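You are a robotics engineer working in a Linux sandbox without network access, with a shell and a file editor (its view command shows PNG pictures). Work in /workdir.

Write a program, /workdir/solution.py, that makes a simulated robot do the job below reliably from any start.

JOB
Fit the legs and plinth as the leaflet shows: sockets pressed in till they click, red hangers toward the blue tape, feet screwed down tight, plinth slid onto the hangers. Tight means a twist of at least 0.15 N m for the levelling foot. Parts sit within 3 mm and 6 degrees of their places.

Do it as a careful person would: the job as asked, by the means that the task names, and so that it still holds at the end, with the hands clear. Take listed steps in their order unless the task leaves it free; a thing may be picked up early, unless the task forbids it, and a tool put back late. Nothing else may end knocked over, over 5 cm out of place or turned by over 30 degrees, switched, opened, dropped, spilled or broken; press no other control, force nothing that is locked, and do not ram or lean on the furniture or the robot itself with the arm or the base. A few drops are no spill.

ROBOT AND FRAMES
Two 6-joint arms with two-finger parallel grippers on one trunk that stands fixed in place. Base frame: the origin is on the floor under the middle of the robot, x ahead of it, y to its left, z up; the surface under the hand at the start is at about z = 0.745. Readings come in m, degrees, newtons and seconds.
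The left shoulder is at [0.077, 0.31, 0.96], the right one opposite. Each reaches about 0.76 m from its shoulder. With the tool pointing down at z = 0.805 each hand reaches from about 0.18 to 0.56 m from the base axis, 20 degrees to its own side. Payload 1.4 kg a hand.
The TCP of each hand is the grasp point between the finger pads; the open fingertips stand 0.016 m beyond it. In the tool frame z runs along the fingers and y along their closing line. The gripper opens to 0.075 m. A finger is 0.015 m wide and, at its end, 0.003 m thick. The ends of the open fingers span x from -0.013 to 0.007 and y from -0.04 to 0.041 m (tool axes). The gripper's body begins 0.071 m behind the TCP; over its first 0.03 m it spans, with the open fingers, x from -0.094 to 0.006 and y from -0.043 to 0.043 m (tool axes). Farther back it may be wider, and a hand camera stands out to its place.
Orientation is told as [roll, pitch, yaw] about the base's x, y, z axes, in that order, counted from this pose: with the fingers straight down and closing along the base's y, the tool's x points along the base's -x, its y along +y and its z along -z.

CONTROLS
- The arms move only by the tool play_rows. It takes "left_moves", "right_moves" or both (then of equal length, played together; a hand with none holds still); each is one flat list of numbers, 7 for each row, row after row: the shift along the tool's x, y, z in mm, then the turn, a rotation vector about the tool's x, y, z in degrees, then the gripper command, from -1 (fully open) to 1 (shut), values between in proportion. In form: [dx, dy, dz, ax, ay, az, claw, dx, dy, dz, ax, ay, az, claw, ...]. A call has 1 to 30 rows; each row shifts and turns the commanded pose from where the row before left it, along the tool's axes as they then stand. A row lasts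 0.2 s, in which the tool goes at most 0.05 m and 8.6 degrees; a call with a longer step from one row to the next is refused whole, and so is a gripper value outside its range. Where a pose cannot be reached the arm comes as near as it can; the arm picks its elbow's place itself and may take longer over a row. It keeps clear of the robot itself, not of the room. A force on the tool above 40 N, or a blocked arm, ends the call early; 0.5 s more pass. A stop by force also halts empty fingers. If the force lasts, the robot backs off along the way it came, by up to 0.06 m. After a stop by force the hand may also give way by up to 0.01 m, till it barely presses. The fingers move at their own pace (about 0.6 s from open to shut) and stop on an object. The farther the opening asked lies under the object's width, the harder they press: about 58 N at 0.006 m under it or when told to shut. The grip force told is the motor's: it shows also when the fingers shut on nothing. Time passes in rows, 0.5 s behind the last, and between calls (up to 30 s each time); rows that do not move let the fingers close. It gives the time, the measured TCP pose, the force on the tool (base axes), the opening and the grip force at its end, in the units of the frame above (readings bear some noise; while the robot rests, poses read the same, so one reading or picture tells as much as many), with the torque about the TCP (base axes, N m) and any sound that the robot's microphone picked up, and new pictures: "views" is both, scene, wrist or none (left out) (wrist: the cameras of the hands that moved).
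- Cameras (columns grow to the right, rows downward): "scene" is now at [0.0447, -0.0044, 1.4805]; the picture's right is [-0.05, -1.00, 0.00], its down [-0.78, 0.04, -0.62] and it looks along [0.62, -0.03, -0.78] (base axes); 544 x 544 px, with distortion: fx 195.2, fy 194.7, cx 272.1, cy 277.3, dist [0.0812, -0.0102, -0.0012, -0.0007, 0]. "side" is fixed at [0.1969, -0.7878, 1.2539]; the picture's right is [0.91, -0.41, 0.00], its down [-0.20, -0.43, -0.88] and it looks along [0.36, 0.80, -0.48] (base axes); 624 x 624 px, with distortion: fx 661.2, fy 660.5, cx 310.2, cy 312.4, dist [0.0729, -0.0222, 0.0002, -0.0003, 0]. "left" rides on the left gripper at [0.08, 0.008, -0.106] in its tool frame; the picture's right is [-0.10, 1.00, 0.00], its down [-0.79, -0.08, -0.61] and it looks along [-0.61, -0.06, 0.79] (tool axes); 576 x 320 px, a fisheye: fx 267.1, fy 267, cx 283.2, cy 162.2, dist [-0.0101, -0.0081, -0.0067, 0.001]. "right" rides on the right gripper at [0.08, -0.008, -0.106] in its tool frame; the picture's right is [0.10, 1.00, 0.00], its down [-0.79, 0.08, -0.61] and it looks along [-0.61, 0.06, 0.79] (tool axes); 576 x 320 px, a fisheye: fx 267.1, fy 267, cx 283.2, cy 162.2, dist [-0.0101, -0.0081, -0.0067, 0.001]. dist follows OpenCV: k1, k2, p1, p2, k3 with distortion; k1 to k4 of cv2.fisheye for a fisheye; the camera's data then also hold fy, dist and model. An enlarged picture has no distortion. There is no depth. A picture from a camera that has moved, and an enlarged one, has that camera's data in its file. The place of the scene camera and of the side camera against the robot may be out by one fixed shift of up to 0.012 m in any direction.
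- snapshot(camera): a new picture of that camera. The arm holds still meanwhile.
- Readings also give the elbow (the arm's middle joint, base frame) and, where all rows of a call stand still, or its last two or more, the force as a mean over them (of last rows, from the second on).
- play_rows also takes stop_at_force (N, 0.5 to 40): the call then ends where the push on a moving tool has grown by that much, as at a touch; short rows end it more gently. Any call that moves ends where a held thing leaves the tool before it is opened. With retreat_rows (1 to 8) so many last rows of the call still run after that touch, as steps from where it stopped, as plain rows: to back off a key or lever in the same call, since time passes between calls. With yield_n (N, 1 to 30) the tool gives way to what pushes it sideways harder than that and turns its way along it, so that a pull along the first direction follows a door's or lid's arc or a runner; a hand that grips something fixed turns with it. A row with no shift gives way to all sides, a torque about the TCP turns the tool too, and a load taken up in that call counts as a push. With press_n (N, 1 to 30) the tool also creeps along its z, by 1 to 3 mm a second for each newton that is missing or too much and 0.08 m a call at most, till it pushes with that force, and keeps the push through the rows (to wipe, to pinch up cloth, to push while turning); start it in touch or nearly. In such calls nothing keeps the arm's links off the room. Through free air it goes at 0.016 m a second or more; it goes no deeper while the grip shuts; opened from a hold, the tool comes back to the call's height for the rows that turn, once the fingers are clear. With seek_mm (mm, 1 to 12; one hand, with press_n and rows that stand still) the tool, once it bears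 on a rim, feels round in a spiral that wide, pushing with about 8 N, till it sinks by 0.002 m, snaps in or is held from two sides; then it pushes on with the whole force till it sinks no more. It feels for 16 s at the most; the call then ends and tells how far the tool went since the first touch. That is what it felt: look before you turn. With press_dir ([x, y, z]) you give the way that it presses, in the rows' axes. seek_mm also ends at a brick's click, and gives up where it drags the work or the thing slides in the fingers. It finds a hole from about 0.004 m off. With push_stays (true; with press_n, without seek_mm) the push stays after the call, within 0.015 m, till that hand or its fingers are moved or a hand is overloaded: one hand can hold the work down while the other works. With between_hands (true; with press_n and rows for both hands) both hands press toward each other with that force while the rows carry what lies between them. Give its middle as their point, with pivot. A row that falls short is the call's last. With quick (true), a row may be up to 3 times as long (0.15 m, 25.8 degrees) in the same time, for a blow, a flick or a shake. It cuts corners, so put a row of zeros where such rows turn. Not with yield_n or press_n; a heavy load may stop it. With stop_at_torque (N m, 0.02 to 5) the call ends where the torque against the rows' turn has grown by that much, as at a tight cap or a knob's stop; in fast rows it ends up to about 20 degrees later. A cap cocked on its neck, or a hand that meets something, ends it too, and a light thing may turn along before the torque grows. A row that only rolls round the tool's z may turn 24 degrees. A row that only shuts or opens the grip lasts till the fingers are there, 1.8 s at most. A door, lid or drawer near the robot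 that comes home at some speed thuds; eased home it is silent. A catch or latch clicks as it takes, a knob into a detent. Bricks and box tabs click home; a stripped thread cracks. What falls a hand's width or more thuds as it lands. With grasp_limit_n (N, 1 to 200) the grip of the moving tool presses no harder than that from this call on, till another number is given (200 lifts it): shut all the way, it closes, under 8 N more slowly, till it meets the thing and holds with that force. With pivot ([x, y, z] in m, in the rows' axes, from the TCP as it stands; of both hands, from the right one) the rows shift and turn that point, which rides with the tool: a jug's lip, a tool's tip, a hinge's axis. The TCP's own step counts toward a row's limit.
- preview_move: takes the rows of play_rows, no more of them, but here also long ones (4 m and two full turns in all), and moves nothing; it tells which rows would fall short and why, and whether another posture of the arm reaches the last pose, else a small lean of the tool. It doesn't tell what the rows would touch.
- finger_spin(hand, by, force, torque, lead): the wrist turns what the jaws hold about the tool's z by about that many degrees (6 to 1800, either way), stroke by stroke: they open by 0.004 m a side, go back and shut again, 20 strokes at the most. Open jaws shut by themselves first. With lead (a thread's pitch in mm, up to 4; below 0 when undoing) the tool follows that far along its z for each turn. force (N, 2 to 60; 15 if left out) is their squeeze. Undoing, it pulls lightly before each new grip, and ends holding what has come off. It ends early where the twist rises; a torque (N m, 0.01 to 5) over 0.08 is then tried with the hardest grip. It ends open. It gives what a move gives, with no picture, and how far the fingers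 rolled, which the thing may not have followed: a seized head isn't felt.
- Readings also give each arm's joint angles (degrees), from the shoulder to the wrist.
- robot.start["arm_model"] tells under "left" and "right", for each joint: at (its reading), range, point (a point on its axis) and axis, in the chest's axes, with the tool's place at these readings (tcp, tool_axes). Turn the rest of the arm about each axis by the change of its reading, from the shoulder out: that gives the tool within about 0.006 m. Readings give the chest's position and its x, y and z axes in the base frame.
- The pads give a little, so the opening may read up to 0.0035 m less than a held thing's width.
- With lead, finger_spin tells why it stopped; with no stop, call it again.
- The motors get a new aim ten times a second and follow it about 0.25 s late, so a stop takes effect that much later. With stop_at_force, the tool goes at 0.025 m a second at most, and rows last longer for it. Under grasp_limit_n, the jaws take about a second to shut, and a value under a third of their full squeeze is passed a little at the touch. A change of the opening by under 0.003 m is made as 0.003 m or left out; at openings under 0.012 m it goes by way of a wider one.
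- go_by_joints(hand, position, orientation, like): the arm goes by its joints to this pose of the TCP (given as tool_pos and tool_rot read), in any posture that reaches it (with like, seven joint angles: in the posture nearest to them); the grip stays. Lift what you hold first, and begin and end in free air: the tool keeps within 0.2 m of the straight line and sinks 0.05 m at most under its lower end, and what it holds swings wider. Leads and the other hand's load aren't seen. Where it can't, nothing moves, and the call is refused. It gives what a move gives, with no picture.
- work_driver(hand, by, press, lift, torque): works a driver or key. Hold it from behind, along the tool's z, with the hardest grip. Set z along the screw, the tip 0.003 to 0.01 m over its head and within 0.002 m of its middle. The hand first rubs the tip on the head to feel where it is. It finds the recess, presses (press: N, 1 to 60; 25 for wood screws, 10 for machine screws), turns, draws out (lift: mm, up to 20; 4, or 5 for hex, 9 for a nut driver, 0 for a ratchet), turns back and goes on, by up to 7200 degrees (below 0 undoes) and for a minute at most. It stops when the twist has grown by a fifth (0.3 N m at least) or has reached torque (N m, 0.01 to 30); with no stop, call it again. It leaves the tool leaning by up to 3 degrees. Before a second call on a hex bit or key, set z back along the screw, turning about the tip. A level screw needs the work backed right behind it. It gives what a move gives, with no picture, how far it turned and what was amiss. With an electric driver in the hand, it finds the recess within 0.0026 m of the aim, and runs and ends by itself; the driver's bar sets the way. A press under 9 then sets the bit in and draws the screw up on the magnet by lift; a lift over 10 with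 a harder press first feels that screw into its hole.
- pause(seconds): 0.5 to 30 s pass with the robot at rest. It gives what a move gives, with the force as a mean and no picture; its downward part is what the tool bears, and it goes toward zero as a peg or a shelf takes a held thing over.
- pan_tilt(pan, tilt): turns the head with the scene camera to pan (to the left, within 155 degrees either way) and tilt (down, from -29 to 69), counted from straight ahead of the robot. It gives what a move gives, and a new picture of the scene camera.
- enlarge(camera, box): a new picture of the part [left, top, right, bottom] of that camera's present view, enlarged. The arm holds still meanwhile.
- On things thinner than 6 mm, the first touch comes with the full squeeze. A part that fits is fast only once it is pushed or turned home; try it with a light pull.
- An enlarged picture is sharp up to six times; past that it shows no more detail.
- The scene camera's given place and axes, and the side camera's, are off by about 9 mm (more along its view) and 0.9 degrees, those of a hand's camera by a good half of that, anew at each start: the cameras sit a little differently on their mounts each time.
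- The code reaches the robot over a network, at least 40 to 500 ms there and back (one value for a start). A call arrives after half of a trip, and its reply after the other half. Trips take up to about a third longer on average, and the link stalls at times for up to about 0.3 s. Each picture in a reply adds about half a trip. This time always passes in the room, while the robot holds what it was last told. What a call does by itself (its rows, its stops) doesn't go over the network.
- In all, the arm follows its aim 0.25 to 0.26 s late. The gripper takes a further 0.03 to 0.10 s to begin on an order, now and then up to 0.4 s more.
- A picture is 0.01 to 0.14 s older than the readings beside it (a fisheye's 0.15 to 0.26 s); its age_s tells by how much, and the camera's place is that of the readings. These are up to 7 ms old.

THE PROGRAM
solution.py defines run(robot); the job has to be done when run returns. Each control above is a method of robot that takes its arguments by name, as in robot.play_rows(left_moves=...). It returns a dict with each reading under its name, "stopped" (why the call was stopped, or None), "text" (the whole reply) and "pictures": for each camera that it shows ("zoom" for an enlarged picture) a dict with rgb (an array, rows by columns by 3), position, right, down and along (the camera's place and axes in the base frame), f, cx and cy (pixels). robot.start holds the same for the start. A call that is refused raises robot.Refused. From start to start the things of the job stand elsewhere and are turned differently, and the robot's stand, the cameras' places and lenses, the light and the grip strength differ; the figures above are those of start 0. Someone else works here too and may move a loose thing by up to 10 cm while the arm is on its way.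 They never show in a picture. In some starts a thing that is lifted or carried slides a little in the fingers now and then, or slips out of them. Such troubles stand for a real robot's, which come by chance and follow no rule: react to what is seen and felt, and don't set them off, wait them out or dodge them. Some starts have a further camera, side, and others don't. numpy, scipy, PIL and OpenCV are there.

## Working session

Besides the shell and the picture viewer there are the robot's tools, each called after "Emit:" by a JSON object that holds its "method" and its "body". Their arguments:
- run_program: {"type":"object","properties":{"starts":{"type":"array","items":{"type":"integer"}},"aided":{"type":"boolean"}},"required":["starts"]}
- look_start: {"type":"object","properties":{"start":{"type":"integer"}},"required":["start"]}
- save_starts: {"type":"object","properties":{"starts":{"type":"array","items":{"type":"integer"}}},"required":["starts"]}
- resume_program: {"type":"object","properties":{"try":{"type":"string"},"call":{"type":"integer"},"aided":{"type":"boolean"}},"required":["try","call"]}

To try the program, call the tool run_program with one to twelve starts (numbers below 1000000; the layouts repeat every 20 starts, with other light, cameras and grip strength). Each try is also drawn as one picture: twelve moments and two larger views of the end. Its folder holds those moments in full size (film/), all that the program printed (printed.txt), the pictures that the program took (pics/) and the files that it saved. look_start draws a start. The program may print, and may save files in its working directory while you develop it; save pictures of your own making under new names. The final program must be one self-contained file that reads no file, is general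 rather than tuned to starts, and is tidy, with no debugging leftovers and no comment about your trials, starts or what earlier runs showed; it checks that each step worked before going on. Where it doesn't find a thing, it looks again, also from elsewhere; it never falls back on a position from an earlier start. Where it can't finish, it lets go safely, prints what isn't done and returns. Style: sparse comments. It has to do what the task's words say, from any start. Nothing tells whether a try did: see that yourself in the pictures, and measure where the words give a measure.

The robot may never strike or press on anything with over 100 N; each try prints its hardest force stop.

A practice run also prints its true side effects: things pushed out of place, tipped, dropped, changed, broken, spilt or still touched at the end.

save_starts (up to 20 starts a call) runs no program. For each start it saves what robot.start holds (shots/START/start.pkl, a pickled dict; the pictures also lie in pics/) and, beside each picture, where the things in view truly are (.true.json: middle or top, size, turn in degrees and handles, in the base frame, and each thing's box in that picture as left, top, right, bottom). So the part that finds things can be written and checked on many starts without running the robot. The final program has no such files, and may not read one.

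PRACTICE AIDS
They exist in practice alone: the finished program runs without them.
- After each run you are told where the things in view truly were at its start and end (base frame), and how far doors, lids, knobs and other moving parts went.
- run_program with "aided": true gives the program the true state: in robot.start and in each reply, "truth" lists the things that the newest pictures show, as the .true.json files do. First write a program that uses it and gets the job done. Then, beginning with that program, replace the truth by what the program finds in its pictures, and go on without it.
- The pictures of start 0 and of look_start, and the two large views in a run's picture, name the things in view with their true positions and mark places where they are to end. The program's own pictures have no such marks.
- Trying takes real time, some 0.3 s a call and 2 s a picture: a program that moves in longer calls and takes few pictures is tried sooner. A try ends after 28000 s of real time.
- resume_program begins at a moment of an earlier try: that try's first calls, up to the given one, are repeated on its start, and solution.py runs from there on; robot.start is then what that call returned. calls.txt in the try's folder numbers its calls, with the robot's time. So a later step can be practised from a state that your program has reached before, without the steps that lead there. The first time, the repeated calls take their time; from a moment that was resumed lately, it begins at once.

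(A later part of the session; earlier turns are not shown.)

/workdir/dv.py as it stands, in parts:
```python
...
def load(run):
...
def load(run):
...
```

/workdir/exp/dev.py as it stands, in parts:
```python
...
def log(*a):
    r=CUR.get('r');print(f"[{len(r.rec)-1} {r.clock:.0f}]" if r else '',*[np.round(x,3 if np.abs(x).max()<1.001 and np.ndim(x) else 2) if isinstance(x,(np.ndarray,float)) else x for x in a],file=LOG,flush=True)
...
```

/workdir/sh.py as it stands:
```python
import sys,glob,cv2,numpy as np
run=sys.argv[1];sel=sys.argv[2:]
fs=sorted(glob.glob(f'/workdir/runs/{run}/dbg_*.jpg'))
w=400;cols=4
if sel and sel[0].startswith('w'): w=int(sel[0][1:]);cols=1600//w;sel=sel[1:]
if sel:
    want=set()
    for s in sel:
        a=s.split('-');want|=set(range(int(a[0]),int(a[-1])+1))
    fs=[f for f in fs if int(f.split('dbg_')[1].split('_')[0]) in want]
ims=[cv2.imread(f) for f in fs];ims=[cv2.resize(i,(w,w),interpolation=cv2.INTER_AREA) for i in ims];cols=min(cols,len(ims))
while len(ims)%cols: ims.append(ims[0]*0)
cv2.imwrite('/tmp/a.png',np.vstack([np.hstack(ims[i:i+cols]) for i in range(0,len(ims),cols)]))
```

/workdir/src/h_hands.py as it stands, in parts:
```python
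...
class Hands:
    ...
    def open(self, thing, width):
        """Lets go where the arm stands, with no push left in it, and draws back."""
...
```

```bash
cd /workdir; cut -c1-220 runs/014_start0/log.txt | head -330
```

```text
[15 8]     #1 SURVEY board [ 0.53 -0.01] -93.94 1.0 missing [0, 0, 0, 0, 0] [('plinth', 'any way', 0.76)]
[18 31]     #2 fingers 0.99/126 [ 3.7  1.2 -0.3  0.2  0.  -0.2]
[19 31]     #3 calibrate 0.99/363 [-8.4 -4.5  3.9 -0.  -1.4 -0.6]
[21 37]     #4 calibrate 0.99/343 [ 2.3  0.9  1.2 -0.2 -0.3 -0.1]
[23 40]     #5 calibrate 0.99/388 [ 0.3 -2.3  0.7 -0.  -0.1  0.2]
[25 44]     #6 calibrate 0.99/276 [-0.6  0.5  0.1  0.   0.1 -0. ]
[25 44] errors [ 0.68  0.02  0.09  0.59 -0.82 -0.01  0.   -0.02 -0.1  -0.26  0.06 -0.   11.68 -1.81  0.41 -0.65 -0.08  0.06  0.05  0.06  0.01]
[30 56]     #7 fingers 0.98/127 [-0.3  0.7 -0.8  0.3 -0.2  0.1]
[31 56]     #8 calibrate 0.97/391 [-3.9 -3.9  3.1 -0.6 -1.4 -2.7]
[33 61]     #9 calibrate 0.96/376 [ 1.2 -0.8  0.2  0.   0.2 -0. ]
[35 65]     #10 calibrate 0.97/371 [-0.1  3.1  0.5  0.1 -0.2 -0.3]
[37 68]     #11 calibrate 0.96/298 [-0.7 -1.8 -0.1 -0.3  0.2  0. ]
[37 68] errors [-0.6   0.01  0.01 -0.62  1.61 -3.25  0.   -0.02 -0.05 -0.41  0.03 -0.    7.47 -0.52  0.13 -0.66  0.22  0.11 -0.09  0.07 -0.08]
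[48 74]     #12 SURVEY board [ 0.53 -0.01] -93.94 1.0 missing [0, 0, 0, 0, 0] []
[48 74] STEP socket 2
[48 74] MOVE left socket 6.31 True [0.44 0.28 0.76] [ 0.45 -0.09  0.77] 20.81 22.5
[51 84]     #13 locate socket 0.93/235 [-2.1  1.6 -4.   0.6 -1.  -0.6]
[55 89]   take [ 0.03 -1.    0.31  0.16 -0.06 -0.04] width 33.1 34.5
[58 94]     #14 in hand 0.94/190 [ 0.4 -0.2 -0.3 -0.3 -0.1 -0.1]
[58 94]     #15 floor 0.99/220 [ 0.6 -0.8  1.1 -0.3 -0.   0.1]
[62 98]     #16 in hand 0.92/190 [-0.7 -0.2  0.8  0.2 -0.2 -0.2]
[62 98]     #17 floor 1.00/91 [ 0.7  0.5  1.   0.1 -0.1  0.2]
[68 111]   corner [-0.66  0.75 -0.  ] [1.58 2.49  inf 1.78] depth 6.56 [-0.66  1.19  3.44  0.02  0.33 -0.9 ]
[69 113]   press 14 [-3.29  0.94 -0.73  0.13  0.62 -0.95] [-1.05  1.29 13.57] None None
[70 115]       ! play_rows snap None
[70 115]   press 22 [-5.65  2.03 -6.67  0.64  1.48 -1.05] [-1.69  2.33 19.41] None snap
[75 122]     #18 floor 0.84/134 [-1.8  0.1  1.8 -0.1 -0.2 -0.5]
[75 122]     #19 fitted socket 0.97/236 [ 1.9  0.  -1.   0.4  0.1  0.4]
[75 122]   inspect socket [ 1.89  0.01 -0.98  0.38  0.13  0.36] True
[75 122] STEP socket 3
[75 122] MOVE left socket 0.98 True [0.36 0.38 0.76] [0.46 0.08 0.77] 16.59 7.5
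[77 127]     #20 locate socket 1.00/234 [-5.3  3.7 -4.6  1.  -0.   0.3]
[82 133]   take [-0.88 -0.54 -0.62  0.1   0.19 -0.21] width 33.2 34.5
[85 139]     #21 in hand 0.96/189 [-0.3 -0.   0.3  0.1 -0.4  0.2]
[85 139]     #22 floor 0.99/236 [-1.1  2.1 -1.2  0.2 -0.1 -0.2]
[89 142]     #23 in hand 0.87/190 [-0.4 -0.2  0.5 -0.3  0.7 -0.2]
[89 142]     #24 floor 1.00/60 [-0.4 -0.8  0.  -0.1 -0.1 -0.1]
[96 156]   corner [0.76 0.65 0.  ] [0.39 0.4  0.08 0.06] depth 4.55 [ 1.04 -0.16  5.45 -0.01 -0.14 -0.73]
[97 156]     #25 in hand 0.90/189 [ 0.2 -0.1 -0.1 -0.2 -0.1 -0.2]
[97 156]     #26 floor 1.00/50 [-0.2 -0.3 -1.8 -0.   0.  -0.5]
[97 156]   started? 0.47 0.79 4.29
[98 159]   press 14 [ 0.58 -0.21  2.04 -0.1  -0.14 -0.82] [ 0.    0.12 14.69] None None
[99 160]       ! play_rows snap None
[99 160]   press 22 [-0.34 -0.54 -2.84 -0.2  -0.13 -0.94] [ 2.2  -0.08 20.16] None snap
[104 166]     #27 floor 0.71/80 [-0.3 -0.5  1.5  0.1  0.1  0. ]
[104 166]     #28 fitted socket 0.95/210 [ 2.1  0.6 -3.3  1.  -0.8  0.4]
[104 166]   inspect socket [ 2.12  0.62 -3.29  0.97 -0.77  0.44] True
[104 166] STEP socket 0
[104 166]   board effort 51.9 20.75
[104 166] DRAG right [-80.  40.   0.   0.   0.   0.]
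[109 180]     #29 floor 0.91/440 [ 0.9  2.4 -1.3 -0.   0.2  0.4]
[109 180]     #30 fitted socket 0.98/217 [ 1.7  0.  -2.2 -0.  -0.3  0.1]
[114 186]   take [-0.59  0.1  -0.27 -0.17 -0.14 -0.21] width 33.2 34.5
[117 192]   dragged [ 4.27  1.95  0.    0.    0.   -0.29] [3.7 1.7 2.3]
[131 202]   still socket 0.92 271
[131 202]   still socket 0.98 251
[131 202]     #31 SURVEY board [0.46 0.03] -95.99 0.98 missing [0, 0, 0, 0, 0] []
[131 202] STEP socket 0
[131 202]   board effort 14.38 0
[131 202] MOVE left socket 15.76 False [0.65 0.25 0.77] [0.44 0.03 0.78] 34.41 45.0
[134 213]     #32 locate socket 0.93/151 [ 5.   7.2 -5.4  4.1 -9.6  1.5]
[134 213] STEP socket 0
[134 213]   board effort 14.38 0
[134 213] MOVE left socket 12.31 True [0.65 0.26 0.76] [ 0.5  -0.06  0.77] 29.85 30.0
[136 215]     #33 locate socket 0.93/182 [ 0.6  1.8 -0.5 -0.1  0.4  0.1]
[142 222]   take [ 1.55  0.05  0.23 -0.14  0.47  0.27] width 33.2 34.5
[145 227]     #34 in hand 0.91/194 [-0.5 -0.5  0.2 -0.2  0.3 -0.1]
[145 227]     #35 floor 1.00/118 [ 0.4  0.7  0.6 -0.2 -0.3  0.4]
[149 232]     #36 in hand 0.90/195 [-0.3  0.6  0.3  0.2 -0.3  0.4]
[149 232]     #37 floor 1.00/58 [-1.1 -0.   0.6  0.1  0.1  0. ]
[156 245]   corner [0.77 0.64 0.  ] [2.59 2.59 6.2  1.48] depth 2.21 [ 6.3   7.83  7.81  0.97 -0.46 -0.25]
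[157 245]     #38 in hand 0.88/194 [-0.  -0.5 -0.   0.1 -0.  -0. ]
[157 245]     #39 floor 1.00/56 [-2.4 -3.5 -0.5 -0.1  0.  -0.3]
[157 245]   started? -11.92 7.94 0.16
[161 250]     #40 in hand 0.86/195 [-0.1  0.6  0.1  0.   0.1  0.2]
[161 250]     #41 floor 1.00/53 [ 1.9  2.6  1.7 -0.1 -0.1  0.1]
[167 262]   corner [-0.78 -0.63  0.  ] [2.59 2.57 6.18 1.48] depth 2.76 [-5.18 -2.    7.24  0.04  0.56 -1.33]
[168 262]     #42 in hand 0.88/194 [ 0.1 -0.6 -0.  -0.1 -0.2 -0.2]
[168 262]     #43 floor 1.00/27 [-0.2  0.9  0.   0.  -0.   0.2]
[168 262]   started? 4.06 -4.71 0.91
[173 268]     #44 in hand 0.95/195 [ 0.1  0.4 -0.1  0.4  0.2  0.7]
[173 268]     #45 floor 1.00/60 [ 0.9 -0.   1.3  0.  -0.2  0.1]
[178 280]   corner [-0.64  0.77 -0.  ] [2.61 2.58 5.56 1.45] depth 2.51 [-3.32  3.8   7.48  0.68  0.7  -0.86]
[179 280]     #46 in hand 0.88/194 [-0.1 -0.4  0.1 -0.4 -0.1 -0.6]
[179 280]     #47 floor 1.00/28 [-0.9 -1.3 -0.7  0.  -0.1 -0. ]
[179 280]   started? -4.53 -2.91 0.34
[184 284]     #48 in hand 0.87/195 [-0.1  0.5  0.1  0.   0.1  0.1]
[184 284]     #49 floor 0.98/60 [-0.2 -0.5  1.3  0.  -0.2 -0.2]
[191 298]   corner [ 0.63 -0.77  0.  ] [2.6  2.59 6.44 1.5 ] depth 5.29 [ 1.93 -0.55  4.71 -0.06 -0.54 -0.18]
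[192 298]     #50 in hand 0.88/193 [ 0.3 -0.4 -0.1 -0.6 -0.  -0.9]
[192 298]     #51 floor 1.00/38 [-0.3 -0.4  0.3 -0.  -0.   0. ]
[192 298]   started? 0.36 2.46 4.31
[193 300]   press 14 [-0.38  0.42 -0.88 -0.43  0.52 -1.13] [-0.47  0.14 13.15] None None
[194 303]       ! play_rows snap stopped in row 6 (left hand): the arm was blocked; the commanded pose is now the measured one
[194 303]   press 22 [ 2.27 -2.24 -1.14 -0.66 -0.26 -1.05] [ 1.18 -0.11 19.21] stopped in row 6 (left hand): the arm was blocked; the commanded pose is now the measured one snap
[199 308]     #52 floor 0.75/98 [ 2.1 -1.   0.9 -0.1 -0.2  0.1]
[199 308]     #53 fitted socket 0.99/237 [ 1.6 -0.1 -0.5 -0.4 -0.5 -0.2]
[199 308]   inspect socket [ 1.63 -0.1  -0.53 -0.42 -0.45 -0.23] True
[199 308] STEP socket 1
[199 308]   board effort 13.27 0
[199 308] MOVE left socket 12.99 False [0.66 0.34 0.76] [0.39 0.46 0.76] 34.17 37.5
[201 313]     #54 locate socket 0.94/237 [-3.1 -3.3  0.5  2.1 -2.8 -1. ]
[207 320]   take [ 2.1   0.21 -0.5  -0.23  0.54  0.18] width 33.2 34.5
[210 325]     #55 in hand 0.95/189 [0.1 0.1 0.9 0.1 0.6 0.4]
[213 329]   put down [ 1.44  0.55 -2.16  0.12 -0.3  -0.24]
[216 334] STEP socket 1
[216 334]   board effort 13.27 0
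[216 334] MOVE left socket 0.65 True [0.39 0.46 0.76] [0.52 0.1  0.77] 7.63 7.5
[218 337]     #56 locate socket 0.99/236 [-4.7  2.1 -3.1  0.7  1.2 -0.3]
[223 343]   take [-1.01  0.42  0.04 -0.27  0.01  0.05] width 33.2 34.5
[227 354]     #57 in hand 0.90/189 [ 0.3  0.3  1.2  0.2 -0.3 -0.2]
[227 354]     #58 floor 0.89/346 [-2.1  2.1  0.1  0.2 -0.4 -0.6]
[231 358]     #59 in hand 0.87/189 [ 0.1 -0.  -0.1  0.4 -0.6  0.5]
[231 358]     #60 floor 0.95/73 [ 1.1 -1.5 -1.2 -0.1  0.2  0.2]
[238 372]   corner [-0.78 -0.63 -0.  ] [0.39 0.06 4.15 1.44] depth 6.16 [-0.82  1.9   3.84 -0.03 -0.06  0.35]
[239 374]   press 14 [-2.43 -0.32  0.76 -0.12 -0.05  0.15] [ 2.74 -0.68 14.11] None None
[240 376]       ! play_rows snap None
[240 376]   press 22 [-3.65 -0.37 -5.21  0.01  0.23  0.21] [ 1.12 -1.01 20.78] None snap
[245 382]     #61 floor 0.84/99 [  2.8  -0.4 -11.9  -0.2  -0.7   0.5]
[245 382]     #62 fitted socket 0.76/219 [-1.6  0.5  4.4  3.   0.4 -0.4]
[245 382]   inspect socket [-1.64  0.51  4.4   3.03  0.37 -0.44] True
[245 382] STEP socket 1
[247 384]     #63 floor 0.78/563 [-3.7  2.9  0.4 -0.2 -0.4  0.2]
[247 384]     #64 fitted socket 0.82/234 [ 1.6 -0.9  0.6  1.1 -1.2 -1.1]
[252 391]   take [ 0.06  0.8  -0.35  0.15 -0.09 -0.32] width 33.5 34.5
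[253 393]   press 14 [-2.27  0.39  0.97  0.    0.91  0.09] [ 0.34 -0.3  15.49] None None
[254 394]   press 22 [-4.94  0.58 -1.88  0.05  1.3   0.05] [ 0.91 -0.41 23.13] None None
[255 396]   press 30 [-7.94  2.07 -7.92  0.09  1.69  0.11] [ 3.1  -1.91 29.32] None None
[256 398]       ! play_rows None stopped in row 5 (left hand): the arm was blocked; the commanded pose is now the measured one
[256 398]   press 38 [-1.77 -0.46  3.31 -0.18  0.14 -0.02] [-2.1  0.6  2. ] stopped in row 5 (left hand): the arm was blocked; the commanded pose is now the measured one None
[261 403]     #65 floor 0.81/91 [-0.2 -0.2 -0.6  0.2 -0.  -0.2]
[261 403]     #66 fitted socket 0.89/216 [-0.  -1.2 -1.3  0.5  0.1 -0. ]
[261 403]   inspect socket [-0.02 -1.18 -1.32  0.51  0.07 -0.04] False
[261 403] STEP post 5
[261 403]   board effort 11.34 0
[261 403] MOVE left post 0.48 True [0.37 0.23 0.75] [0.51 0.11 0.78] 7.27 7.5
[264 415]     #67 locate post 0.99/158 [-4.2  0.6 -3.1 -0.1 -0.4 -0.2]
[270 422]   take [-0.43 -0.81 -1.27  0.09  0.28  0.23] width 25.2 26.0
[273 427]     #68 in hand 1.00/144 [-0.1 -2.1  1.5 -0.5 -0.1 -0.4]
[273 427]     #69 floor 0.88/477 [-3.  -1.7 -0.2 -0.2 -0.   0.6]
[273 427]     #70 fitted socket 0.84/151 [ 0.7  0.1 -0.8 -0.4 -0.3 -0.3]
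[277 431]     #71 in hand 0.95/144 [-0.   0.2  0.1  0.2 -0.   0. ]
[277 431]     #72 floor 0.96/194 [ 0.6  0.9 -0.3 -0.4  0.1 -0.2]
[277 431]     #73 fitted socket 0.96/145 [-0.1  0.2 -1.5 -0.3  0.4  0. ]
[284 445]   corner [-0.64  0.77 -0.01] [0.58 0.62 4.17 1.34] depth 19.74 [-4.14  4.26  2.12  0.97  1.33 -0.22]
[285 447]   slid [-4.2   2.22  1.1   0.2   0.41 -0.09]
[289 452]     #74 floor 0.78/301 [-3.1  1.5 -0.5 -0.2 -0.1  1. ]
[289 452]     #75 fitted post 1.00/134 [-0.3 -0.4  1.7  0.1  0.2  0. ]
[289 452]   inspect post [-0.31 -0.35  1.68  0.06  0.18  0.03] False
[289 452] STEP post 5
[291 454]     #76 floor 0.91/651 [ 0.7 -0.7 -0.5  0.2  0.   0.2]
[291 454]     #77 fitted post 1.00/135 [ 0.2 -0.2  0.3 -0.4 -0.1 -0.4]
[296 461]   take [ 0.36  0.04 -0.55 -0.04  0.18 -0.08] width 25.3 26.0
[297 464]   slid [-0.82 -0.7   0.02 -0.2   0.17  0.01]
[301 468]     #78 floor 0.79/298 [-0.1  1.4 -0.8 -0.5  0.1 -0.2]
[301 468]     #79 fitted post 1.00/125 [ 0.1 -0.4  1.7  0.3 -1.2 -0.1]
[301 468]   inspect post [ 0.14 -0.41  1.73  0.27 -1.23 -0.12] False
[301 468] STEP post 5
[303 470]     #80 floor 0.91/646 [ 0.7 -0.  -0.8  0.1  0.1  0.4]
[303 470]     #81 fitted post 1.00/135 [ 0.4 -0.1  0.3 -0.4 -0.2 -0.6]
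[308 477]   take [ 0.23 -0.27 -0.24 -0.45  0.01  0.28] width 25.2 26.0
[309 480]   slid [-1.14  0.32 -0.58 -0.37  0.31  0.36]
[313 484]     #82 floor 0.81/298 [-1.6 -0.6  0.4 -0.7  0.3 -0.5]
[313 484]     #83 fitted post 1.00/125 [-0.  -0.6  1.3  0.6 -0.1  0.2]
[313 484]   inspect post [-0.05 -0.58  1.33  0.57 -0.09  0.17] False
[313 484] STEP post 4
[313 484]   board effort 9.32 0
[313 484] MOVE left post 8.73 True [0.44 0.19 0.75] [ 0.49 -0.06  0.78] 29.3 30.0
[315 491]     #84 locate post 1.00/158 [-2.4 -0.  -2.7 -0.3 -0.5 -0.7]
[321 498]   take [-1.52 -0.07 -0.74 -0.01 -0.21  0.07] width 25.3 26.0
[324 503]     #85 in hand 0.90/114 [-1.3  0.1 -0.8  0.5  3.7  0.1]
[324 503]     #86 floor 0.98/309 [ 3.2 -0.1  0.1  0.4 -0.5  1.3]
[324 503]     #87 fitted socket 0.97/146 [ 0.4  0.  -0.6  0.5  2.1 -0.4]
[328 508]     #88 in hand 0.88/114 [ 0.6 -0.1 -0.2 -0.1 -0.4  0.2]
[328 508]     #89 floor 0.93/238 [ 0.7  0.5  0.4 -0.3  0.2 -0.5]
[328 508]     #90 fitted socket 0.89/178 [ 0.8  0.2 -0.8  0.9  1.3 -0.1]
[335 522]   corner [ 0.75  0.66 -0.  ] [3.27 3.3   inf 1.84] depth 22.01 [-3.51 -0.56 -0.06  0.04  1.43 -0.63]
[336 524]   slid [-2.32  0.8  -0.43 -0.    0.72  0.16]
[340 529]     #91 floor 0.80/303 [ 0.9  1.  -0.2 -0.2 -0.2 -0.1]
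[340 529]     #92 fitted post 0.99/133 [ 0.3  0.4  0.5  0.3 -0.5  0.3]
[340 529]   inspect post [ 0.34  0.42  0.48  0.25 -0.51  0.33] False
[340 529] STEP post 7
[340 529]   board effort 10.44 0
[340 529] MOVE left post 0.34 True [0.54 0.34 0.75] [0.38 0.12 0.78] 6.85 7.5
[342 535]     #93 locate post 0.97/158 [-2.9  3.6 -2.6  0.1 -0.2  0.2]
[348 542]   take [ 2.16 -1.94  0.25 -0.03  0.21 -0.1 ] width 25.2 26.0
[351 547]     #94 in hand 0.90/140 [ 0.6  1.3  1.4 -0.1 -0.3 -0.3]
[351 547]     #95 floor 0.83/857 [-3.5 -1.4  0.3 -0.1 -0.1 -0.5]
[351 547]     #96 fitted socket 0.94/161 [-0.4 -0.8 -0.1  0.1 -0.3 -0.2]
[355 551]     #97 in hand 0.98/140 [-0.3 -0.1  0.  -0.1  0.2 -0. ]
[355 551]     #98 floor 0.82/435 [-0.  -0.9 -1.7 -0.1  0.2 -0. ]
[355 551]     #99 fitted socket 0.99/161 [ 0.1 -0.2 -1.   1.1 -1.8  0.1]
[362 565]   corner [ 0.66 -0.76  0.01] [0.53 0.15 0.06 0.44] depth 17.72 [-1.14 -0.04  4.15  0.1   0.56 -0.67]
[363 568]   slid [-0.13  0.38  2.73 -0.02  0.18  0.07]
[367 572]     #100 floor 0.71/353 [ 1.9  2.3  4.8  0.6 -1.1  0.1]
[367 572]     #101 fitted post 0.95/130 [-0.7  0.6 -3.4  0.7  1.2 -0.7]
[367 572]   inspect post [-0.73  0.58 -3.41  0.72  1.24 -0.72] False
[367 572] STEP post 6
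[367 572]   board effort 9.9 0
[367 572] MOVE left post 1.38 True [0.57 0.25 0.75] [ 0.37 -0.05  0.78] 14.35 15.0
[369 579]     #102 locate post 0.95/150 [ 1.8  2.3  1.3 -0.2 -0.2  1.6]
[375 586]   take [ 0.81 -1.7  -0.8   0.09 -0.11  0.06] width 25.4 26.0
[378 591]     #103 in hand 0.95/135 [ 0.1  2.   2.  -0.1  0.3 -0.1]
[378 591]     #104 floor 0.85/502 [-1.5 -1.3  1.6 -0.6 -1.3  1.5]
[378 591]     #105 fitted socket 0.97/183 [-0.  -0.3 -0.8  0.6 -1.  -0.8]
[382 596]     #106 in hand 0.95/135 [-0.3 -0.1  0.1 -0.1  0.2 -0.3]
[382 596]     #107 floor 0.95/201 [-0.2 -2.4  1.2  0.5 -0.4 -0.6]
[382 596]     #108 fitted socket 1.00/157 [ 0.1 -0.1 -0.2  0.2 -0.7 -0.6]
[389 610]   corner [-0.75 -0.66 -0.03] [1.17 0.32 0.63 1.  ] depth 18.89 [-1.8   1.61  2.94  0.73  0.52 -0.72]
[390 613]   slid [-1.93  1.38  1.69  0.03  0.28 -0.04]
[394 618]     #109 floor 0.80/277 [ 0.3 -0.5  2.1  0.2 -0.8 -0.6]
[394 618]     #110 fitted post 0.99/134 [ 0.1  1.7  2.5 -0.7 -0.8 -0.7]
[394 618]   inspect post [ 0.06  1.74  2.51 -0.7  -0.78 -0.71] False
[394 618] STEP post 6
[399 632]     #111 floor 0.81/1153 [-1.   5.3 -0.8  0.3  0.1  0.1]
[399 632]     #112 fitted post 0.94/158 [-1.  -0.3  1.5 -0.5 -1.   1.2]
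[405 640]   take [-0.44 -0.48 -0.04 -0.32 -0.3  -0.09] width 25.3 26.0
[406 642]   slid [0.05 0.48 1.54 0.3  0.34 0.12]
[410 647]     #113 floor 0.86/373 [ 1.4 -0.9 -0.3 -0.1 -0.5  0.2]
[410 647]     #114 fitted post 1.00/132 [-1.3  0.1  1.7  0.  -0.4  1. ]
[410 647]   inspect post [-1.34  0.14  1.68  0.03 -0.38  0.96] False
[410 647] STEP post 6
[412 648]     #115 floor 0.81/1070 [-0.5 -0.7 -0.2  0.3  0.3 -0.5]
[412 648]     #116 fitted post 0.99/132 [-1.   0.1  1.2 -0.4 -1.   1.2]
[417 656]   take [-0.67  0.16 -0.22  0.01  0.07 -0.23] width 25.3 26.0
[418 658]   slid [-0.03 -0.19  1.27 -0.14  0.34  0.16]
[422 662]     #117 floor 0.85/378 [-0.5  1.2  0.1 -0.  -0.5  0.6]
[422 662]     #118 fitted post 0.99/132 [-1.6  0.2  1.6  0.1 -0.2  0.3]
[422 662]   inspect post [-1.65  0.16  1.61  0.1  -0.23  0.29] False
[422 662] STEP post 6
[424 664]     #119 floor 0.83/1063 [ 0.7 -0.9 -0.2  0.3  0.2 -0.4]
[424 664]     #120 fitted post 0.98/132 [-1.4  0.3  1.1 -0.1 -0.8  0.6]
[430 672]   take [-0.36  0.73 -0.31 -0.08  0.11 -0.24] width 25.5 26.0
[431 674]   slid [ 0.96 -0.57  1.49 -0.34  0.22  0.06]
[435 678]     #121 floor 0.84/398 [ 0.   0.  -0.3  0.1 -0.3  0.3]
[435 678]     #122 fitted post 1.00/132 [-1.4 -0.1  1.9  0.1 -0.4  0.2]
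[435 678]   inspect post [-1.43 -0.09  1.88  0.07 -0.37  0.19] False
[435 678] STEP post 6
[437 680]     #123 floor 0.79/1065 [-0.7  0.5 -0.2  0.4  0.3 -0.1]
[437 680]     #124 fitted post 1.00/132 [-1.1  0.2  1.4 -0.1 -0.7  0.7]
[442 688]   take [ 0.61 -0.43 -0.63  0.12  0.27 -0.09] width 25.4 26.0
[443 690]   slid [ 1.23 -0.79  1.58 -0.01  0.33  0.11]
[447 694]     #125 floor 0.80/399 [ 0.4  0.1 -0.2  0.1 -0.2  0.2]
[447 694]     #126 fitted post 1.00/134 [-1.2  0.   2.1  0.1 -0.4  0.7]
[447 694]   inspect post [-1.24  0.01  2.07  0.12 -0.41  0.67] False
[447 694] STEP post 6
[449 696]     #127 floor 0.78/1067 [-0.9  0.7 -0.   0.5  0.3 -0.1]
[449 696]     #128 fitted post 0.99/132 [-1.   0.2  1.5 -0.1 -0.6  0.8]
[455 704]   take [-0.48  0.19 -0.34  0.02 -0.1   0.04] width 25.3 26.0
[456 707]   slid [ 0.79 -0.72  1.56 -0.22  0.52  0.24]
[460 711]     #129 floor 0.82/376 [ 0.1 -0.1  0.5  0.1 -0.4  0.2]
[460 711]     #130 fitted post 1.00/134 [-1.5 -0.1  2.   0.2 -0.1  1. ]
[460 711]   inspect post [-1.49 -0.07  1.96  0.2  -0.08  1.03] False
[460 711] STEP post 6
[462 713]     #131 floor 0.80/1049 [-0.1  0.1 -0.3  0.5 -0.6 -0.3]
[462 713]     #132 fitted post 0.99/134 [-0.4 -0.3  2.5 -0.2 -0.1  1.5]
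[467 720]   take [ 0.21  0.1  -0.49 -0.35  0.12  0.12] width 25.4 26.0
[468 723]   slid [ 0.94 -1.5   1.78 -0.19  0.47  0.02]
[472 726]     #133 floor 0.80/380 [ 1.7 -2.1 -0.4  0.2 -0.2 -0.2]
[472 726]     #134 fitted post 1.00/134 [-1.3  0.1  2.   0.1 -0.2  1.2]
[472 726]   inspect post [-1.29  0.08  1.98  0.13 -0.24  1.2 ] False
[472 726] STEP post 6
[474 728]     #135 floor 0.79/1062 [-0.6  0.3 -0.3  0.4 -0.5 -0. ]
[474 728]     #136 fitted post 0.99/135 [-0.1 -0.2  2.2 -0.1 -0.1  1.2]
[480 736]   take [ 0.53 -1.06 -0.35 -0.08 -0.14  0.1 ] width 25.3 26.0
[481 739]   slid [0.93 0.68 1.51 0.24 0.21 0.01]
[485 743]     #137 floor 0.81/384 [ 0.2  0.4 -0.8  0.2 -0.1  0.1]
[485 743]     #138 fitted post 1.00/134 [-1.2 -0.   2.1  0.1 -0.3  1.1]
[485 743]   inspect post [-1.22 -0.04  2.08  0.14 -0.27  1.13] False
[485 743] STEP post 6
[487 745]     #139 floor 0.79/1059 [-1.6  1.1 -0.3  0.5  0.5  0.3]
[487 745]     #140 fitted post 1.00/132 [-1.1 -0.   1.5 -0.1 -0.6  1. ]
[493 753]   take [-0.62  0.69 -1.19 -0.09 -0.1  -0.05] width 25.3 26.0
[494 756]   slid [ 0.1  -0.41  1.98 -0.22  0.71  0.06]
[498 760]     #141 floor 0.80/373 [ 0.6 -0.4  0.4  0.4 -0.3  0. ]
[498 760]     #142 fitted post 1.00/134 [-1.5  0.3  1.9  0.   0.1  0.4]
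[498 760]   inspect post [-1.55  0.29  1.86  0.    0.15  0.37] False
[498 760] STEP post 6
[500 763]     #143 floor 0.80/1048 [-0.4  0.6 -0.1  0.3 -0.5 -0.3]
[500 763]     #144 fitted post 1.00/134 [-0.5  0.1  2.   0.   0.2  0.8]
[506 771]   take [-0.93  0.43 -0.63 -0.03 -0.01  0.13] width 25.2 26.0
[507 774]   slid [ 0.54 -0.36  0.86  0.08  0.89  0.13]
[511 778]     #145 floor 0.79/370 [ 1.5 -1.7 -0.3  0.2 -0.3  0.2]
[511 778]     #146 fitted post 0.99/134 [-1.7 -0.2  1.8  0.1  0.3  0.1]
[511 778]   inspect post [-1.68 -0.22  1.83  0.11  0.26  0.08] False
[511 778] STEP post 6
[513 781]     #147 floor 0.79/1051 [-0.2  0.3 -0.4  0.6 -0.4 -0.2]
[513 781]     #148 fitted post 1.00/135 [-0.3 -0.4  2.2 -0.3 -0.   0.4]
[519 789]   take [-0.11 -0.53 -1.01  0.   -0.16  0.04] width 25.5 26.0
[520 792]   slid [ 0.87  0.1   1.23 -0.32  0.69  0.24]
[524 796]     #149 floor 0.77/384 [-1.3  0.1  1.   0.3 -0.9  0.3]
[524 796]     #150 fitted post 1.00/134 [-0.8  0.1  2.   0.1  0.8 -0.1]
[524 796]   inspect post [-0.82  0.07  2.    0.1   0.8  -0.07] False
[524 796] STEP post 6
[526 798]     #151 floor 0.79/1077 [-0.   1.7 -0.5  0.6 -0.4 -0.1]
[526 798]     #152 fitted post 0.98/134 [-0.4 -0.1  2.1 -0.1  0.1  0.6]
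[531 806]   take [-0.43 -0.16 -0.87 -0.12 -0.14 -0.28] width 25.3 26.0
[532 808]   slid [ 0.65 -0.87  1.61 -0.11  0.92  0.22]
[536 812]     #153 floor 0.78/384 [ 0.9 -1.  -0.1  0.4 -0.   0.1]
[536 812]     #154 fitted post 0.99/134 [-1.5 -0.1  1.8  0.1  0.2  0.1]
[536 812]   inspect post [-1.5  -0.11  1.84  0.12  0.19  0.12] False
[536 812] STEP post 6
[538 815]     #155 floor 0.80/1061 [-1.5  0.8 -1.   0.6 -0.  -0. ]
[538 815]     #156 fitted post 0.98/135 [-0.3 -0.3  2.1 -0.2  0.1  0.5]
[544 824]   take [ 0.34 -1.11  0.94 -0.07 -0.15  0.31] width 25.3 26.0
[545 826]   slid [1.34 0.29 1.27 0.01 0.73 0.31]
[549 830]     #157 floor 0.77/372 [ 2.4 -2.2 -0.4  0.1  0.1 -0.4]
[549 830]     #158 fitted post 1.00/134 [-1.3 -0.1  2.   0.2  0.1  0.4]
[549 830]   inspect post [-1.34 -0.06  1.95  0.17  0.07  0.4 ] False
[549 830] STEP post 6
[551 833]     #159 floor 0.79/1075 [-2.   2.  -0.5  0.5 -0.1  0.3]
[551 833]     #160 fitted post 0.99/135 [-0.2 -0.3  2.1 -0.3  0.1  0.7]
[556 840]   take [-0.46 -0.05 -0.82  0.07 -0.03 -0.27] width 25.3 26.0
[557 843]   slid [ 1.25 -0.76  1.25 -0.12  0.93  0.13]
[561 847]     #161 floor 0.76/375 [ 1.7 -2.1 -0.7  0.1  0.1 -0. ]
[561 847]     #162 fitted post 1.00/134 [-1.4 -0.3  1.8  0.1  0.2  0.1]
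[561 847]   inspect post [-1.35 -0.32  1.82  0.06  0.15  0.05] False
[561 847] STEP post 6
[563 850]     #163 floor 0.79/1074 [-1.8  2.5 -0.5  0.6  0.   0.2]
[563 850]     #164 fitted post 0.99/135 [-0.2 -0.5  2.1 -0.4 -0.   0.4]
[569 858]   take [-0.23  0.65 -0.38 -0.09 -0.11 -0.06] width 25.3 26.0
[570 860]   slid [ 0.21  0.05  1.64 -0.    0.8   0.15]
[574 865]     #165 floor 0.79/379 [ 1.7 -2.4 -1.4 -0.   0.  -0.1]
[574 865]     #166 fitted post 1.00/132 [-1.7  0.1  1.6  0.2  0.3  0.2]
[574 865]   inspect post [-1.66  0.07  1.58  0.19  0.28  0.24] False
[574 865] STEP post 6
[576 868]     #167 floor 0.80/1073 [-0.5  0.7 -0.1  0.4 -0.2 -0.4]
[576 868]     #168 fitted post 0.99/133 [-0.4 -0.2  1.5 -0.2  0.3  0.6]
[581 875]   take [-1.01 -0.6  -0.01  0.22  0.18 -0.11] width 25.3 26.0
[582 877]   slid [ 1.66 -0.06  1.45 -0.27  0.85  0.19]
```

```bash
cd /workdir; cat > lg.sh <<'E'
#!/bin/sh
# lg.sh RUN [from] [to] : compact log
f=runs/$1/log.txt
awk -v a=${2:-0} -v b=${3:-99999} '{n=substr($1,2)+0; if(substr($1,1,1)!="["||(n>=a&&n<=b))print}' $f | sed -e 's/  */ /g; s/\[ /[/g; s/ \]/]/g; s/stopped in row//g; s/the commanded pose is now the measured one//g' | cut -c1-${W:-200}
E
chmod +x lg.sh; ./lg.sh 014_start0 583 | grep -v "post 6\|board effort" | awk '/hanger/{f=1} f' | head -150
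```

```text
[612 916] STEP hanger 9
[612 916] MOVE right hanger 11.22 False [0.39 -0.24 0.76] [0.39 0.04 0.77] 0.87 0.0
[614 923] #179 locate hanger 1.00/225 [-1.5 -1.7 -3.5 0.2 -0. 0.5]
[619 929] take [0.57 -0.04 -0.44 0.15 -0.3 0.04] width 34.0 34.9
[622 935] #180 in hand 0.96/200 [0.7 -0.3 -0.6 -0.5 -0.8 -0.1]
[626 940] put down [0.63 -1.74 0.18 0.13 -0.2 -0.18]
[629 944] STEP hanger 9
[629 944] MOVE left hanger 3.32 True [0.39 0.04 0.77] [0.5 0.11 0.8] 15.11 15.0
[634 957] #181 locate hanger 1.00/209 [3.5 -3.6 -1.2 -0.3 -0.2 -0.]
[640 964] take [-0.31 -0.29 -1.06 0.06 -0.26 -0.32] width 34.1 34.9
[643 968] #182 in hand 0.93/180 [0.1 -0.2 0.1 -0.7 -0.6 -0.2]
[643 968] #183 floor 0.93/530 [1.4 -0.6 -1.9 -0.2 -0.3 -1.1]
[643 968] #184 fitted post 0.98/59 [0. -0.1 0.4 -0.1 0.3 0.6]
[647 972] #185 in hand 0.96/180 [-0.2 0.1 0.3 0.3 0.4 0.2]
[647 972] #186 floor 0.95/299 [1.9 -0.3 -0.2 0.4 0.1 0.6]
[647 972] #187 fitted post 0.87/60 [0. 0.2 0.2 0.4 0.1 -1.2]
[654 986] corner [0.77 0.64 0.01] [1.07 1.12 inf 0.84] depth 21.51 [-2.82 0.14 34.59 0.22 1.35 -0.65]
[655 991] slid [-2.05 -0.34 -1.09 -0.34 0.5 -0.08]
[659 995] #188 floor 0.81/370 [-1.3 0. -0.8 -0.1 0.1 -0.2]
[659 995] #189 fitted hanger 0.99/81 [-1.4 0.2 -0.1 -0.4 1.1 -1.5]
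[659 995] inspect hanger [-1.39 0.24 -0.09 -0.42 1.12 -1.54] False
[659 995] STEP hanger 8
[659 995] MOVE right hanger 6.15 True [0.46 -0.31 0.76] [0.49 -0.06 0.8] 11.81 15.0
[664 1008] #190 locate hanger 0.96/220 [-0.3 -1.7 -4.2 3. -0.8 1.9]
[664 1008] STEP hanger 8
[664 1008] MOVE right hanger 12.87 False [0.46 -0.31 0.75] [0.41 -0.21 0.75] 0.48 0.0
[666 1011] #191 locate hanger 0.99/221 [0.1 -1.2 1. 0.1 -0.4 -0.]
[671 1017] take [-1.13 -0.11 -0.02 -0.22 -0.09 -0.05] width 34.0 34.9
[674 1021] #192 in hand 0.96/200 [-0.2 1. -1.7 1.5 0.1 -0.3]
[678 1026] put down [-0.25 1.79 -2.18 -0.14 -0.06 0.34]
[681 1030] STEP hanger 8
[681 1030] MOVE right hanger 4.17 True [0.41 -0.21 0.75] [0.49 -0.06 0.8] 14.86 15.0
[683 1032] #193 locate hanger 0.92/210 [4.5 -1.7 -1.5 0.4 0.3 -0.5]
[689 1038] take [-0.55 -1.04 -0.91 0.25 -0.07 -0.1] width 34.1 34.9
[692 1044] #194 in hand 0.89/179 [0. -0.1 -1. 0.1 0.3 0.1]
[692 1044] #195 floor 0.89/756 [0.3 -0.7 -1.8 -0. -0.6 0.6]
[692 1044] #196 fitted post 0.97/116 [-0.4 -0.3 0. -0.3 0.3 0.8]
[695 1048] #197 in hand 0.95/179 [-0.9 0.1 1.1 -0.2 0.5 -0.1]
[695 1048] #198 floor 0.98/310 [0.4 0.6 0.9 -0.1 0.5 -0.3]
[695 1048] #199 fitted post 0.84/56 [-0.2 -0.5 0.4 -0.4 -0. 0.]
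[702 1062] corner [-0.75 -0.66 0.] [1.21 1.19 1.3 inf] depth 17.84 [-3.28 -1.77 38.27 -0.7 1.84 -0.76]
[703 1068] slid [-1.77 -0.57 0.63 0.15 0.91 0.22]
[707 1072] #200 floor 0.84/388 [1.5 -1.8 -1.1 -0.2 -0.2 -0.3]
[707 1072] #201 fitted hanger 0.99/79 [-2. 0.1 1.2 1. 3.9 0.8]
[707 1072] inspect hanger [-2.02 0.09 1.2 0.96 3.86 0.8] False
[707 1072] STEP foot 11
[707 1072] MOVE right foot 9.4 False [0.37 -0.32 0.75] [0.37 0.03 0.77] 1.42 0.0
[709 1076] #202 locate foot 0.98/131 [-4. -3.2 -0.9 -1. 0.2 -10.2]
[714 1082] take [0.63 -0.03 -0.33 -0.08 0.33 0.01] width 43.0 42.4
[718 1092] #203 in hand 0.98/120 [-0.4 0.3 0.2 0.4 0.3 -0.]
[722 1098] put down [0.1 0.77 2.32 0.26 -0.22 -0.08]
[725 1102] STEP foot 11
[725 1102] MOVE left foot 1.7 True [0.37 0.04 0.77] [0.51 0.11 0.84] 14.66 15.0
[731 1121] #204 locate foot 0.91/145 [-0.7 -0.9 5. -28. -34.9 13.2]
[731 1121] STEP foot 11
[731 1121] MOVE left foot 5.66 True [0.37 0.03 0.78] [0.51 0.11 0.84] 22.08 22.5
[733 1127] #205 locate foot 0.92/104 [-0. 0.4 1.4 -5.4 0.4 3.]
[738 1133] take [-0.46 -0.16 -0.14 0.18 0.13 0.04] width 43.1 42.4
[741 1140] #206 in hand 0.99/118 [-0. -1.4 -0.4 -3.5 0.3 0.1]
[741 1140] #207 floor 0.95/598 [-2.3 0.9 -0.9 0.2 0.2 0.3]
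[741 1140] #208 fitted post 0.00/0 [0. 0. 0. 0. 0. 0.]
[741 1140] TROUBLE the post is not in its place
[744 1148] #209 in hand 0.94/119 [-0.2 0.5 0.3 0.9 0.6 -0.]
[748 1154] put down [2.16 -1.87 0.67 -0.48 -0.71 0.08]
[762 1163] still hanger 0.99 96
[762 1163] still hanger 1.0 129
[762 1163] still post 0.91 152
[762 1163] still post 0.93 154
[762 1163] #210 SURVEY board [0.45 0.03] -93.65 0.89 missing [0, 0, 0, 0, 0] []
[762 1163] STEP foot 11
[762 1163] MOVE left foot 1.65 True [0.39 0.25 0.75] [0.51 0.11 0.84] 13.77 15.0
[765 1173] #211 locate foot 0.96/131 [-4.8 1.2 -1.4 0.3 -0.7 -10.2]
[770 1179] take [0.19 -0.81 -0.23 -0.09 0.31 0.23] width 41.7 42.4
[773 1183] #212 in hand 0.96/114 [0.1 -0. 1.3 0.1 0.7 -0.]
[773 1183] #213 floor 0.91/676 [-2.4 1.4 -1.4 -0. -0.3 -0.2]
[773 1183] #214 fitted post 0.89/81 [0.5 0.1 -0. 0.3 0.3 -1.8]
[777 1188] #215 in hand 0.98/113 [0.7 0. -0.1 -0.1 -1.2 -0.]
[777 1188] #216 floor 0.90/401 [0.7 0.1 -0.4 0.1 -0. 0.1]
[777 1188] #217 fitted post 0.64/70 [-0.7 -0.1 1. 0.3 -0. -1.5]
[784 1202] corner [0.77 0.64 0.01] [1.08 1.1 3.87 0.58] depth 4.47 [-3.19 -1.89 9.5 -0.56 0.86 -0.39]
[785 1202] #218 in hand 0.95/113 [-0.1 0. 0.1 0. -0.1 -0.]
[785 1202] #219 floor 0.97/350 [-2.5 -2.3 -4.1 0.1 -0.1 0.1]
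[785 1202] #220 fitted post 1.00/39 [-0.1 -0.3 0.4 -0.5 -0.7 0.6]
[785 1202] started? 0.24 -0.63 1.45
[790 1207] #221 in hand 0.97/113 [0.3 -0. -0.2 -0. -0.1 -0.]
[790 1207] #222 floor 0.89/383 [1.6 1. -3.1 0.3 -0.4 0.2]
[790 1207] #223 fitted post 0.59/81 [-0.1 -0.1 1. -0.2 -0.3 1.]
[790 1207] TROUBLE the post is not in its place
[794 1217] Traceback (most recent call last):
 File "solution.py", line 1955, in work
 begun = self.step(place, begun)
 File "solution.py", line 2018, in _logged_step
 return _step(job,place,begun)
 File "solution.py", line 1919, in step
 self.carry_out(move, place)
 ~~~~~~~~~~~~~~^^^^^^^^^^^^^
 File "solution.py", line 1873, in carry_out
 self.fit_held(place)
 ~~~~~~~~~~~~~^^^^^^^
 File "solution.py", line 1747, in fit_held
 seat = self.line_up(place, attempt == 0)
 File "solution.py", line 1666, in line_up
 raise Trouble(f"the {place.base.kind.name} is not in its place")
<run_path>.Trouble: the post is not in its place

During handling of the above exception, another exception occurred:

Traceback (most recent call last):
 File "solution.py", line 2006, in run
 try: _run(r)
 ~~~~^^^
 File "solution.py", line 1966, in run
 job.work()
 ~~~~~~~~^^
 File "solution.py", line 1959, in work
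 self.let_go()
 ~~~~~~~~~~~^^
 File "solution.py", line 1927, in let_go
 self.set_aside()
 ~~~~~~~~~~~~~~^^
 File "solution.py", line 1606, in set_aside
 return self.put_down(best[1])
 ~~~~~~~~~~~~~^^^^^^^^^
 File "solution.py", line 1581, in put_down
 self.travel(lifted(arm, above))
 ~~~~~~~~~~~^^^^^^^^^^^^^^^^^^^^
 File "solution.py", line 1431, in travel
 raise Trouble("the arm cannot get there")
<run_path>.Trouble: the arm cannot get there

[794 1217] END real 2542.37 cpu 112.57
```

```bash
cd /workdir; ls runs/014_start0 | grep -v dbg_; tail -8 runs/014_start0/calls.txt | cut -c1-300; python3 - <<'E'
import pickle
r=pickle.load(open('runs/014_start0/rec.pkl','rb'))
for i in range(790,795):
    print(i,r[i]['call'],{k:(len(v)//7 if 'moves' in k else v) for k,v in r[i]['args'].items()});print(r[i]['text'][:900]);print()
E
```

```text
calls.txt
film
film.png
log.txt
pics
printed.txt
rec.pkl
solution.py
states.pkl
787 1205.3 s play_rows
788 1206.2 s play_rows
789 1207.1 s play_rows
790 1207.2 s enlarge
791 1209.3 s play_rows
792 1213.6 s play_rows
793 1215.5 s play_rows
794 1217.4 s play_rows
790 enlarge {'camera': 'left', 'box': [187, 0, 377, 214]}
2.28 times; it has an f, cx and cy of its own

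791 play_rows {'left_moves': 5}
clock: 1209.3
left_tool_pos: [0.4889, 0.1109, 0.9233]
left_tool_rot: [1.0, -14.2, -4.3]
left_ft_force: [-3.0, 2.2, -2.5]
left_ft_torque: [0.04, -0.02, -0.01]
left_width: 0.0417
left_grip_force: 58.3
left_joint angles: [24.0, 43.9, 0.0, 56.0, 67.1, 95.7, 19.3]
left_elbow: [0.2451, 0.2171, 1.15]
right_tool_pos: [0.1037, -0.5303, 0.9826]
right_tool_rot: [-0.3, 0.0, -80.2]
right_ft_force: [-0.5, -1.0, 0.3]
right_ft_torque: [0.03, 0.01, 0.01]
right_width: 0.057
right_grip_force: 0.1
right_joint angles: [-79.3, 1.3, 0.0, 102.7, 76.0, 90.3, 1.0]
right_elbow: [0.065, -0.3262, 1.2239]
left joints allow a turn about the tool's z of: [140.0, -100.0]
chest position: [0.0001, -0.0, 0.9599]
chest axes: [[1.0, 0.0, 0.0], [0.0, 1.0, 0.0], [0.0, 0.0, 1.0]]
head pan, tilt: [-2.8, 51.7]
stops so far: 2

792 play_rows {'left_moves': 18}
clock: 1213.6
left_tool_pos: [0.4175, 0.2324, 0.8565]
left_tool_rot: [10.9, -15.4, -108.9]
left_ft_force: [-2.7, -0.8, 23.9]
left_ft_torque: [-0.17, 0.25, 0.0]
left_width: 0.0417
left_grip_force: 58.2
left_joint angles: [9.7, 16.9, 0.0, 113.7, 40.7, 73.3, -96.4]
left_elbow: [0.1549, 0.2841, 1.2131]
right_tool_pos: [0.1037, -0.5303, 0.9826]
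right_tool_rot: [-0.3, 0.0, -80.2]
right_ft_force: [0.6, -0.3, -0.1]
right_ft_torque: [0.01, 0.02, 0.01]
right_width: 0.057
right_grip_force: 0.0
right_joint angles: [-79.3, 1.3, 0.0, 102.7, 76.0, 90.3, 1.0]
right_elbow: [0.065, -0.3262, 1.2239]
left joints allow a turn about the tool's z of: [20.0, -220.0]
chest position: [-0.0002, -0.0002, 0.9599]
chest axes: [[1.0, 0.0, 0.0004], [0.0, 1.0, 0.0002], [-0.0004, -0.0002, 1.0]]
head pan, tilt: [-2.8, 51.7]
stops so far: 2

793 play_rows {'left_moves': 6}
clock: 1215.5
left_tool_pos: [0.4177, 0.2332, 0.8557]
left_tool_rot: [11.1, -15.6, -109.3]
left_ft_force: [-1.8, -0.1, 23.4]
left_ft_torque: [-0.27, 0.23, 0.0]
left_width: 0.0417
left_grip_force: 58.2
left_joint angles: [9.5, 16.9, 0.0, 113.9, 40.5, 73.0, -96.9]
left_elbow: [0.1549, 0.2841, 1.2131]
right_tool_pos: [0.1037, -0.5303, 0.9826]
right_tool_rot: [-0.3, 0.0, -80.2]
right_ft_force: [0.0, 1.1, 0.0]
right_ft_torque: [-0.03, 0.05, 0.01]
right_width: 0.057
right_grip_force: 0.0
right_joint angles: [-79.3, 1.3, 0.0, 102.7, 76.0, 90.3, 1.0]
right_elbow: [0.065, -0.3262, 1.2239]
left joints allow a turn about the tool's z of: [20.0, -220.0]
chest position: [-0.0002, -0.0002, 0.9599]
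chest axes: [[1.0, 0.0, 0.0004], [0.0, 1.0, 0.0002], [-0.0004, -0.0002, 1.0]]
head pan, tilt: [-2.8, 51.7]
stops so far: 2

794 play_rows {'left_moves': 6}
clock: 1217.4
left_tool_pos: [0.4186, 0.2332, 0.8563]
left_tool_rot: [11.2, -15.5, -109.5]
left_ft_force: [-2.2, 0.3, 23.2]
left_ft_torque: [-0.24, 0.24, -0.01]
left_width: 0.0417
left_grip_force: 57.5
left_joint angles: [9.5, 16.9, 0.0, 113.7, 40.6, 73.0, -97.2]
left_elbow: [0.156, 0.284, 1.213]
right_tool_pos: [0.1037, -0.5303, 0.9826]
right_tool_rot: [-0.3, 0.0, -80.2]
right_ft_force: [1.0, 0.8, 1.0]
right_ft_torque: [0.01, -0.01, -0.01]
right_width: 0.057
right_grip_force: 0.0
right_joint angles: [-79.3, 1.3, 0.0, 102.7, 76.0, 90.3, 1.0]
right_elbow: [0.065, -0.3262, 1.2239]
left joints allow a turn about the tool's z of: [20.0, -220.0]
chest position: [-0.0002, -0.0002, 0.9599]
chest axes: [[1.0, 0.0, 0.0004], [0.0, 1.0, 0.0002], [-0.0004, -0.0002, 1.0]]
head pan, tilt: [-2.8, 51.7]
stops so far: 2
```

```bash
cd /workdir; python3 sh.py 014_start0 w400 18 27 61 62 100 109 188 200 204 208 214 217 220 223 210 219
```

```text
(no output)
```

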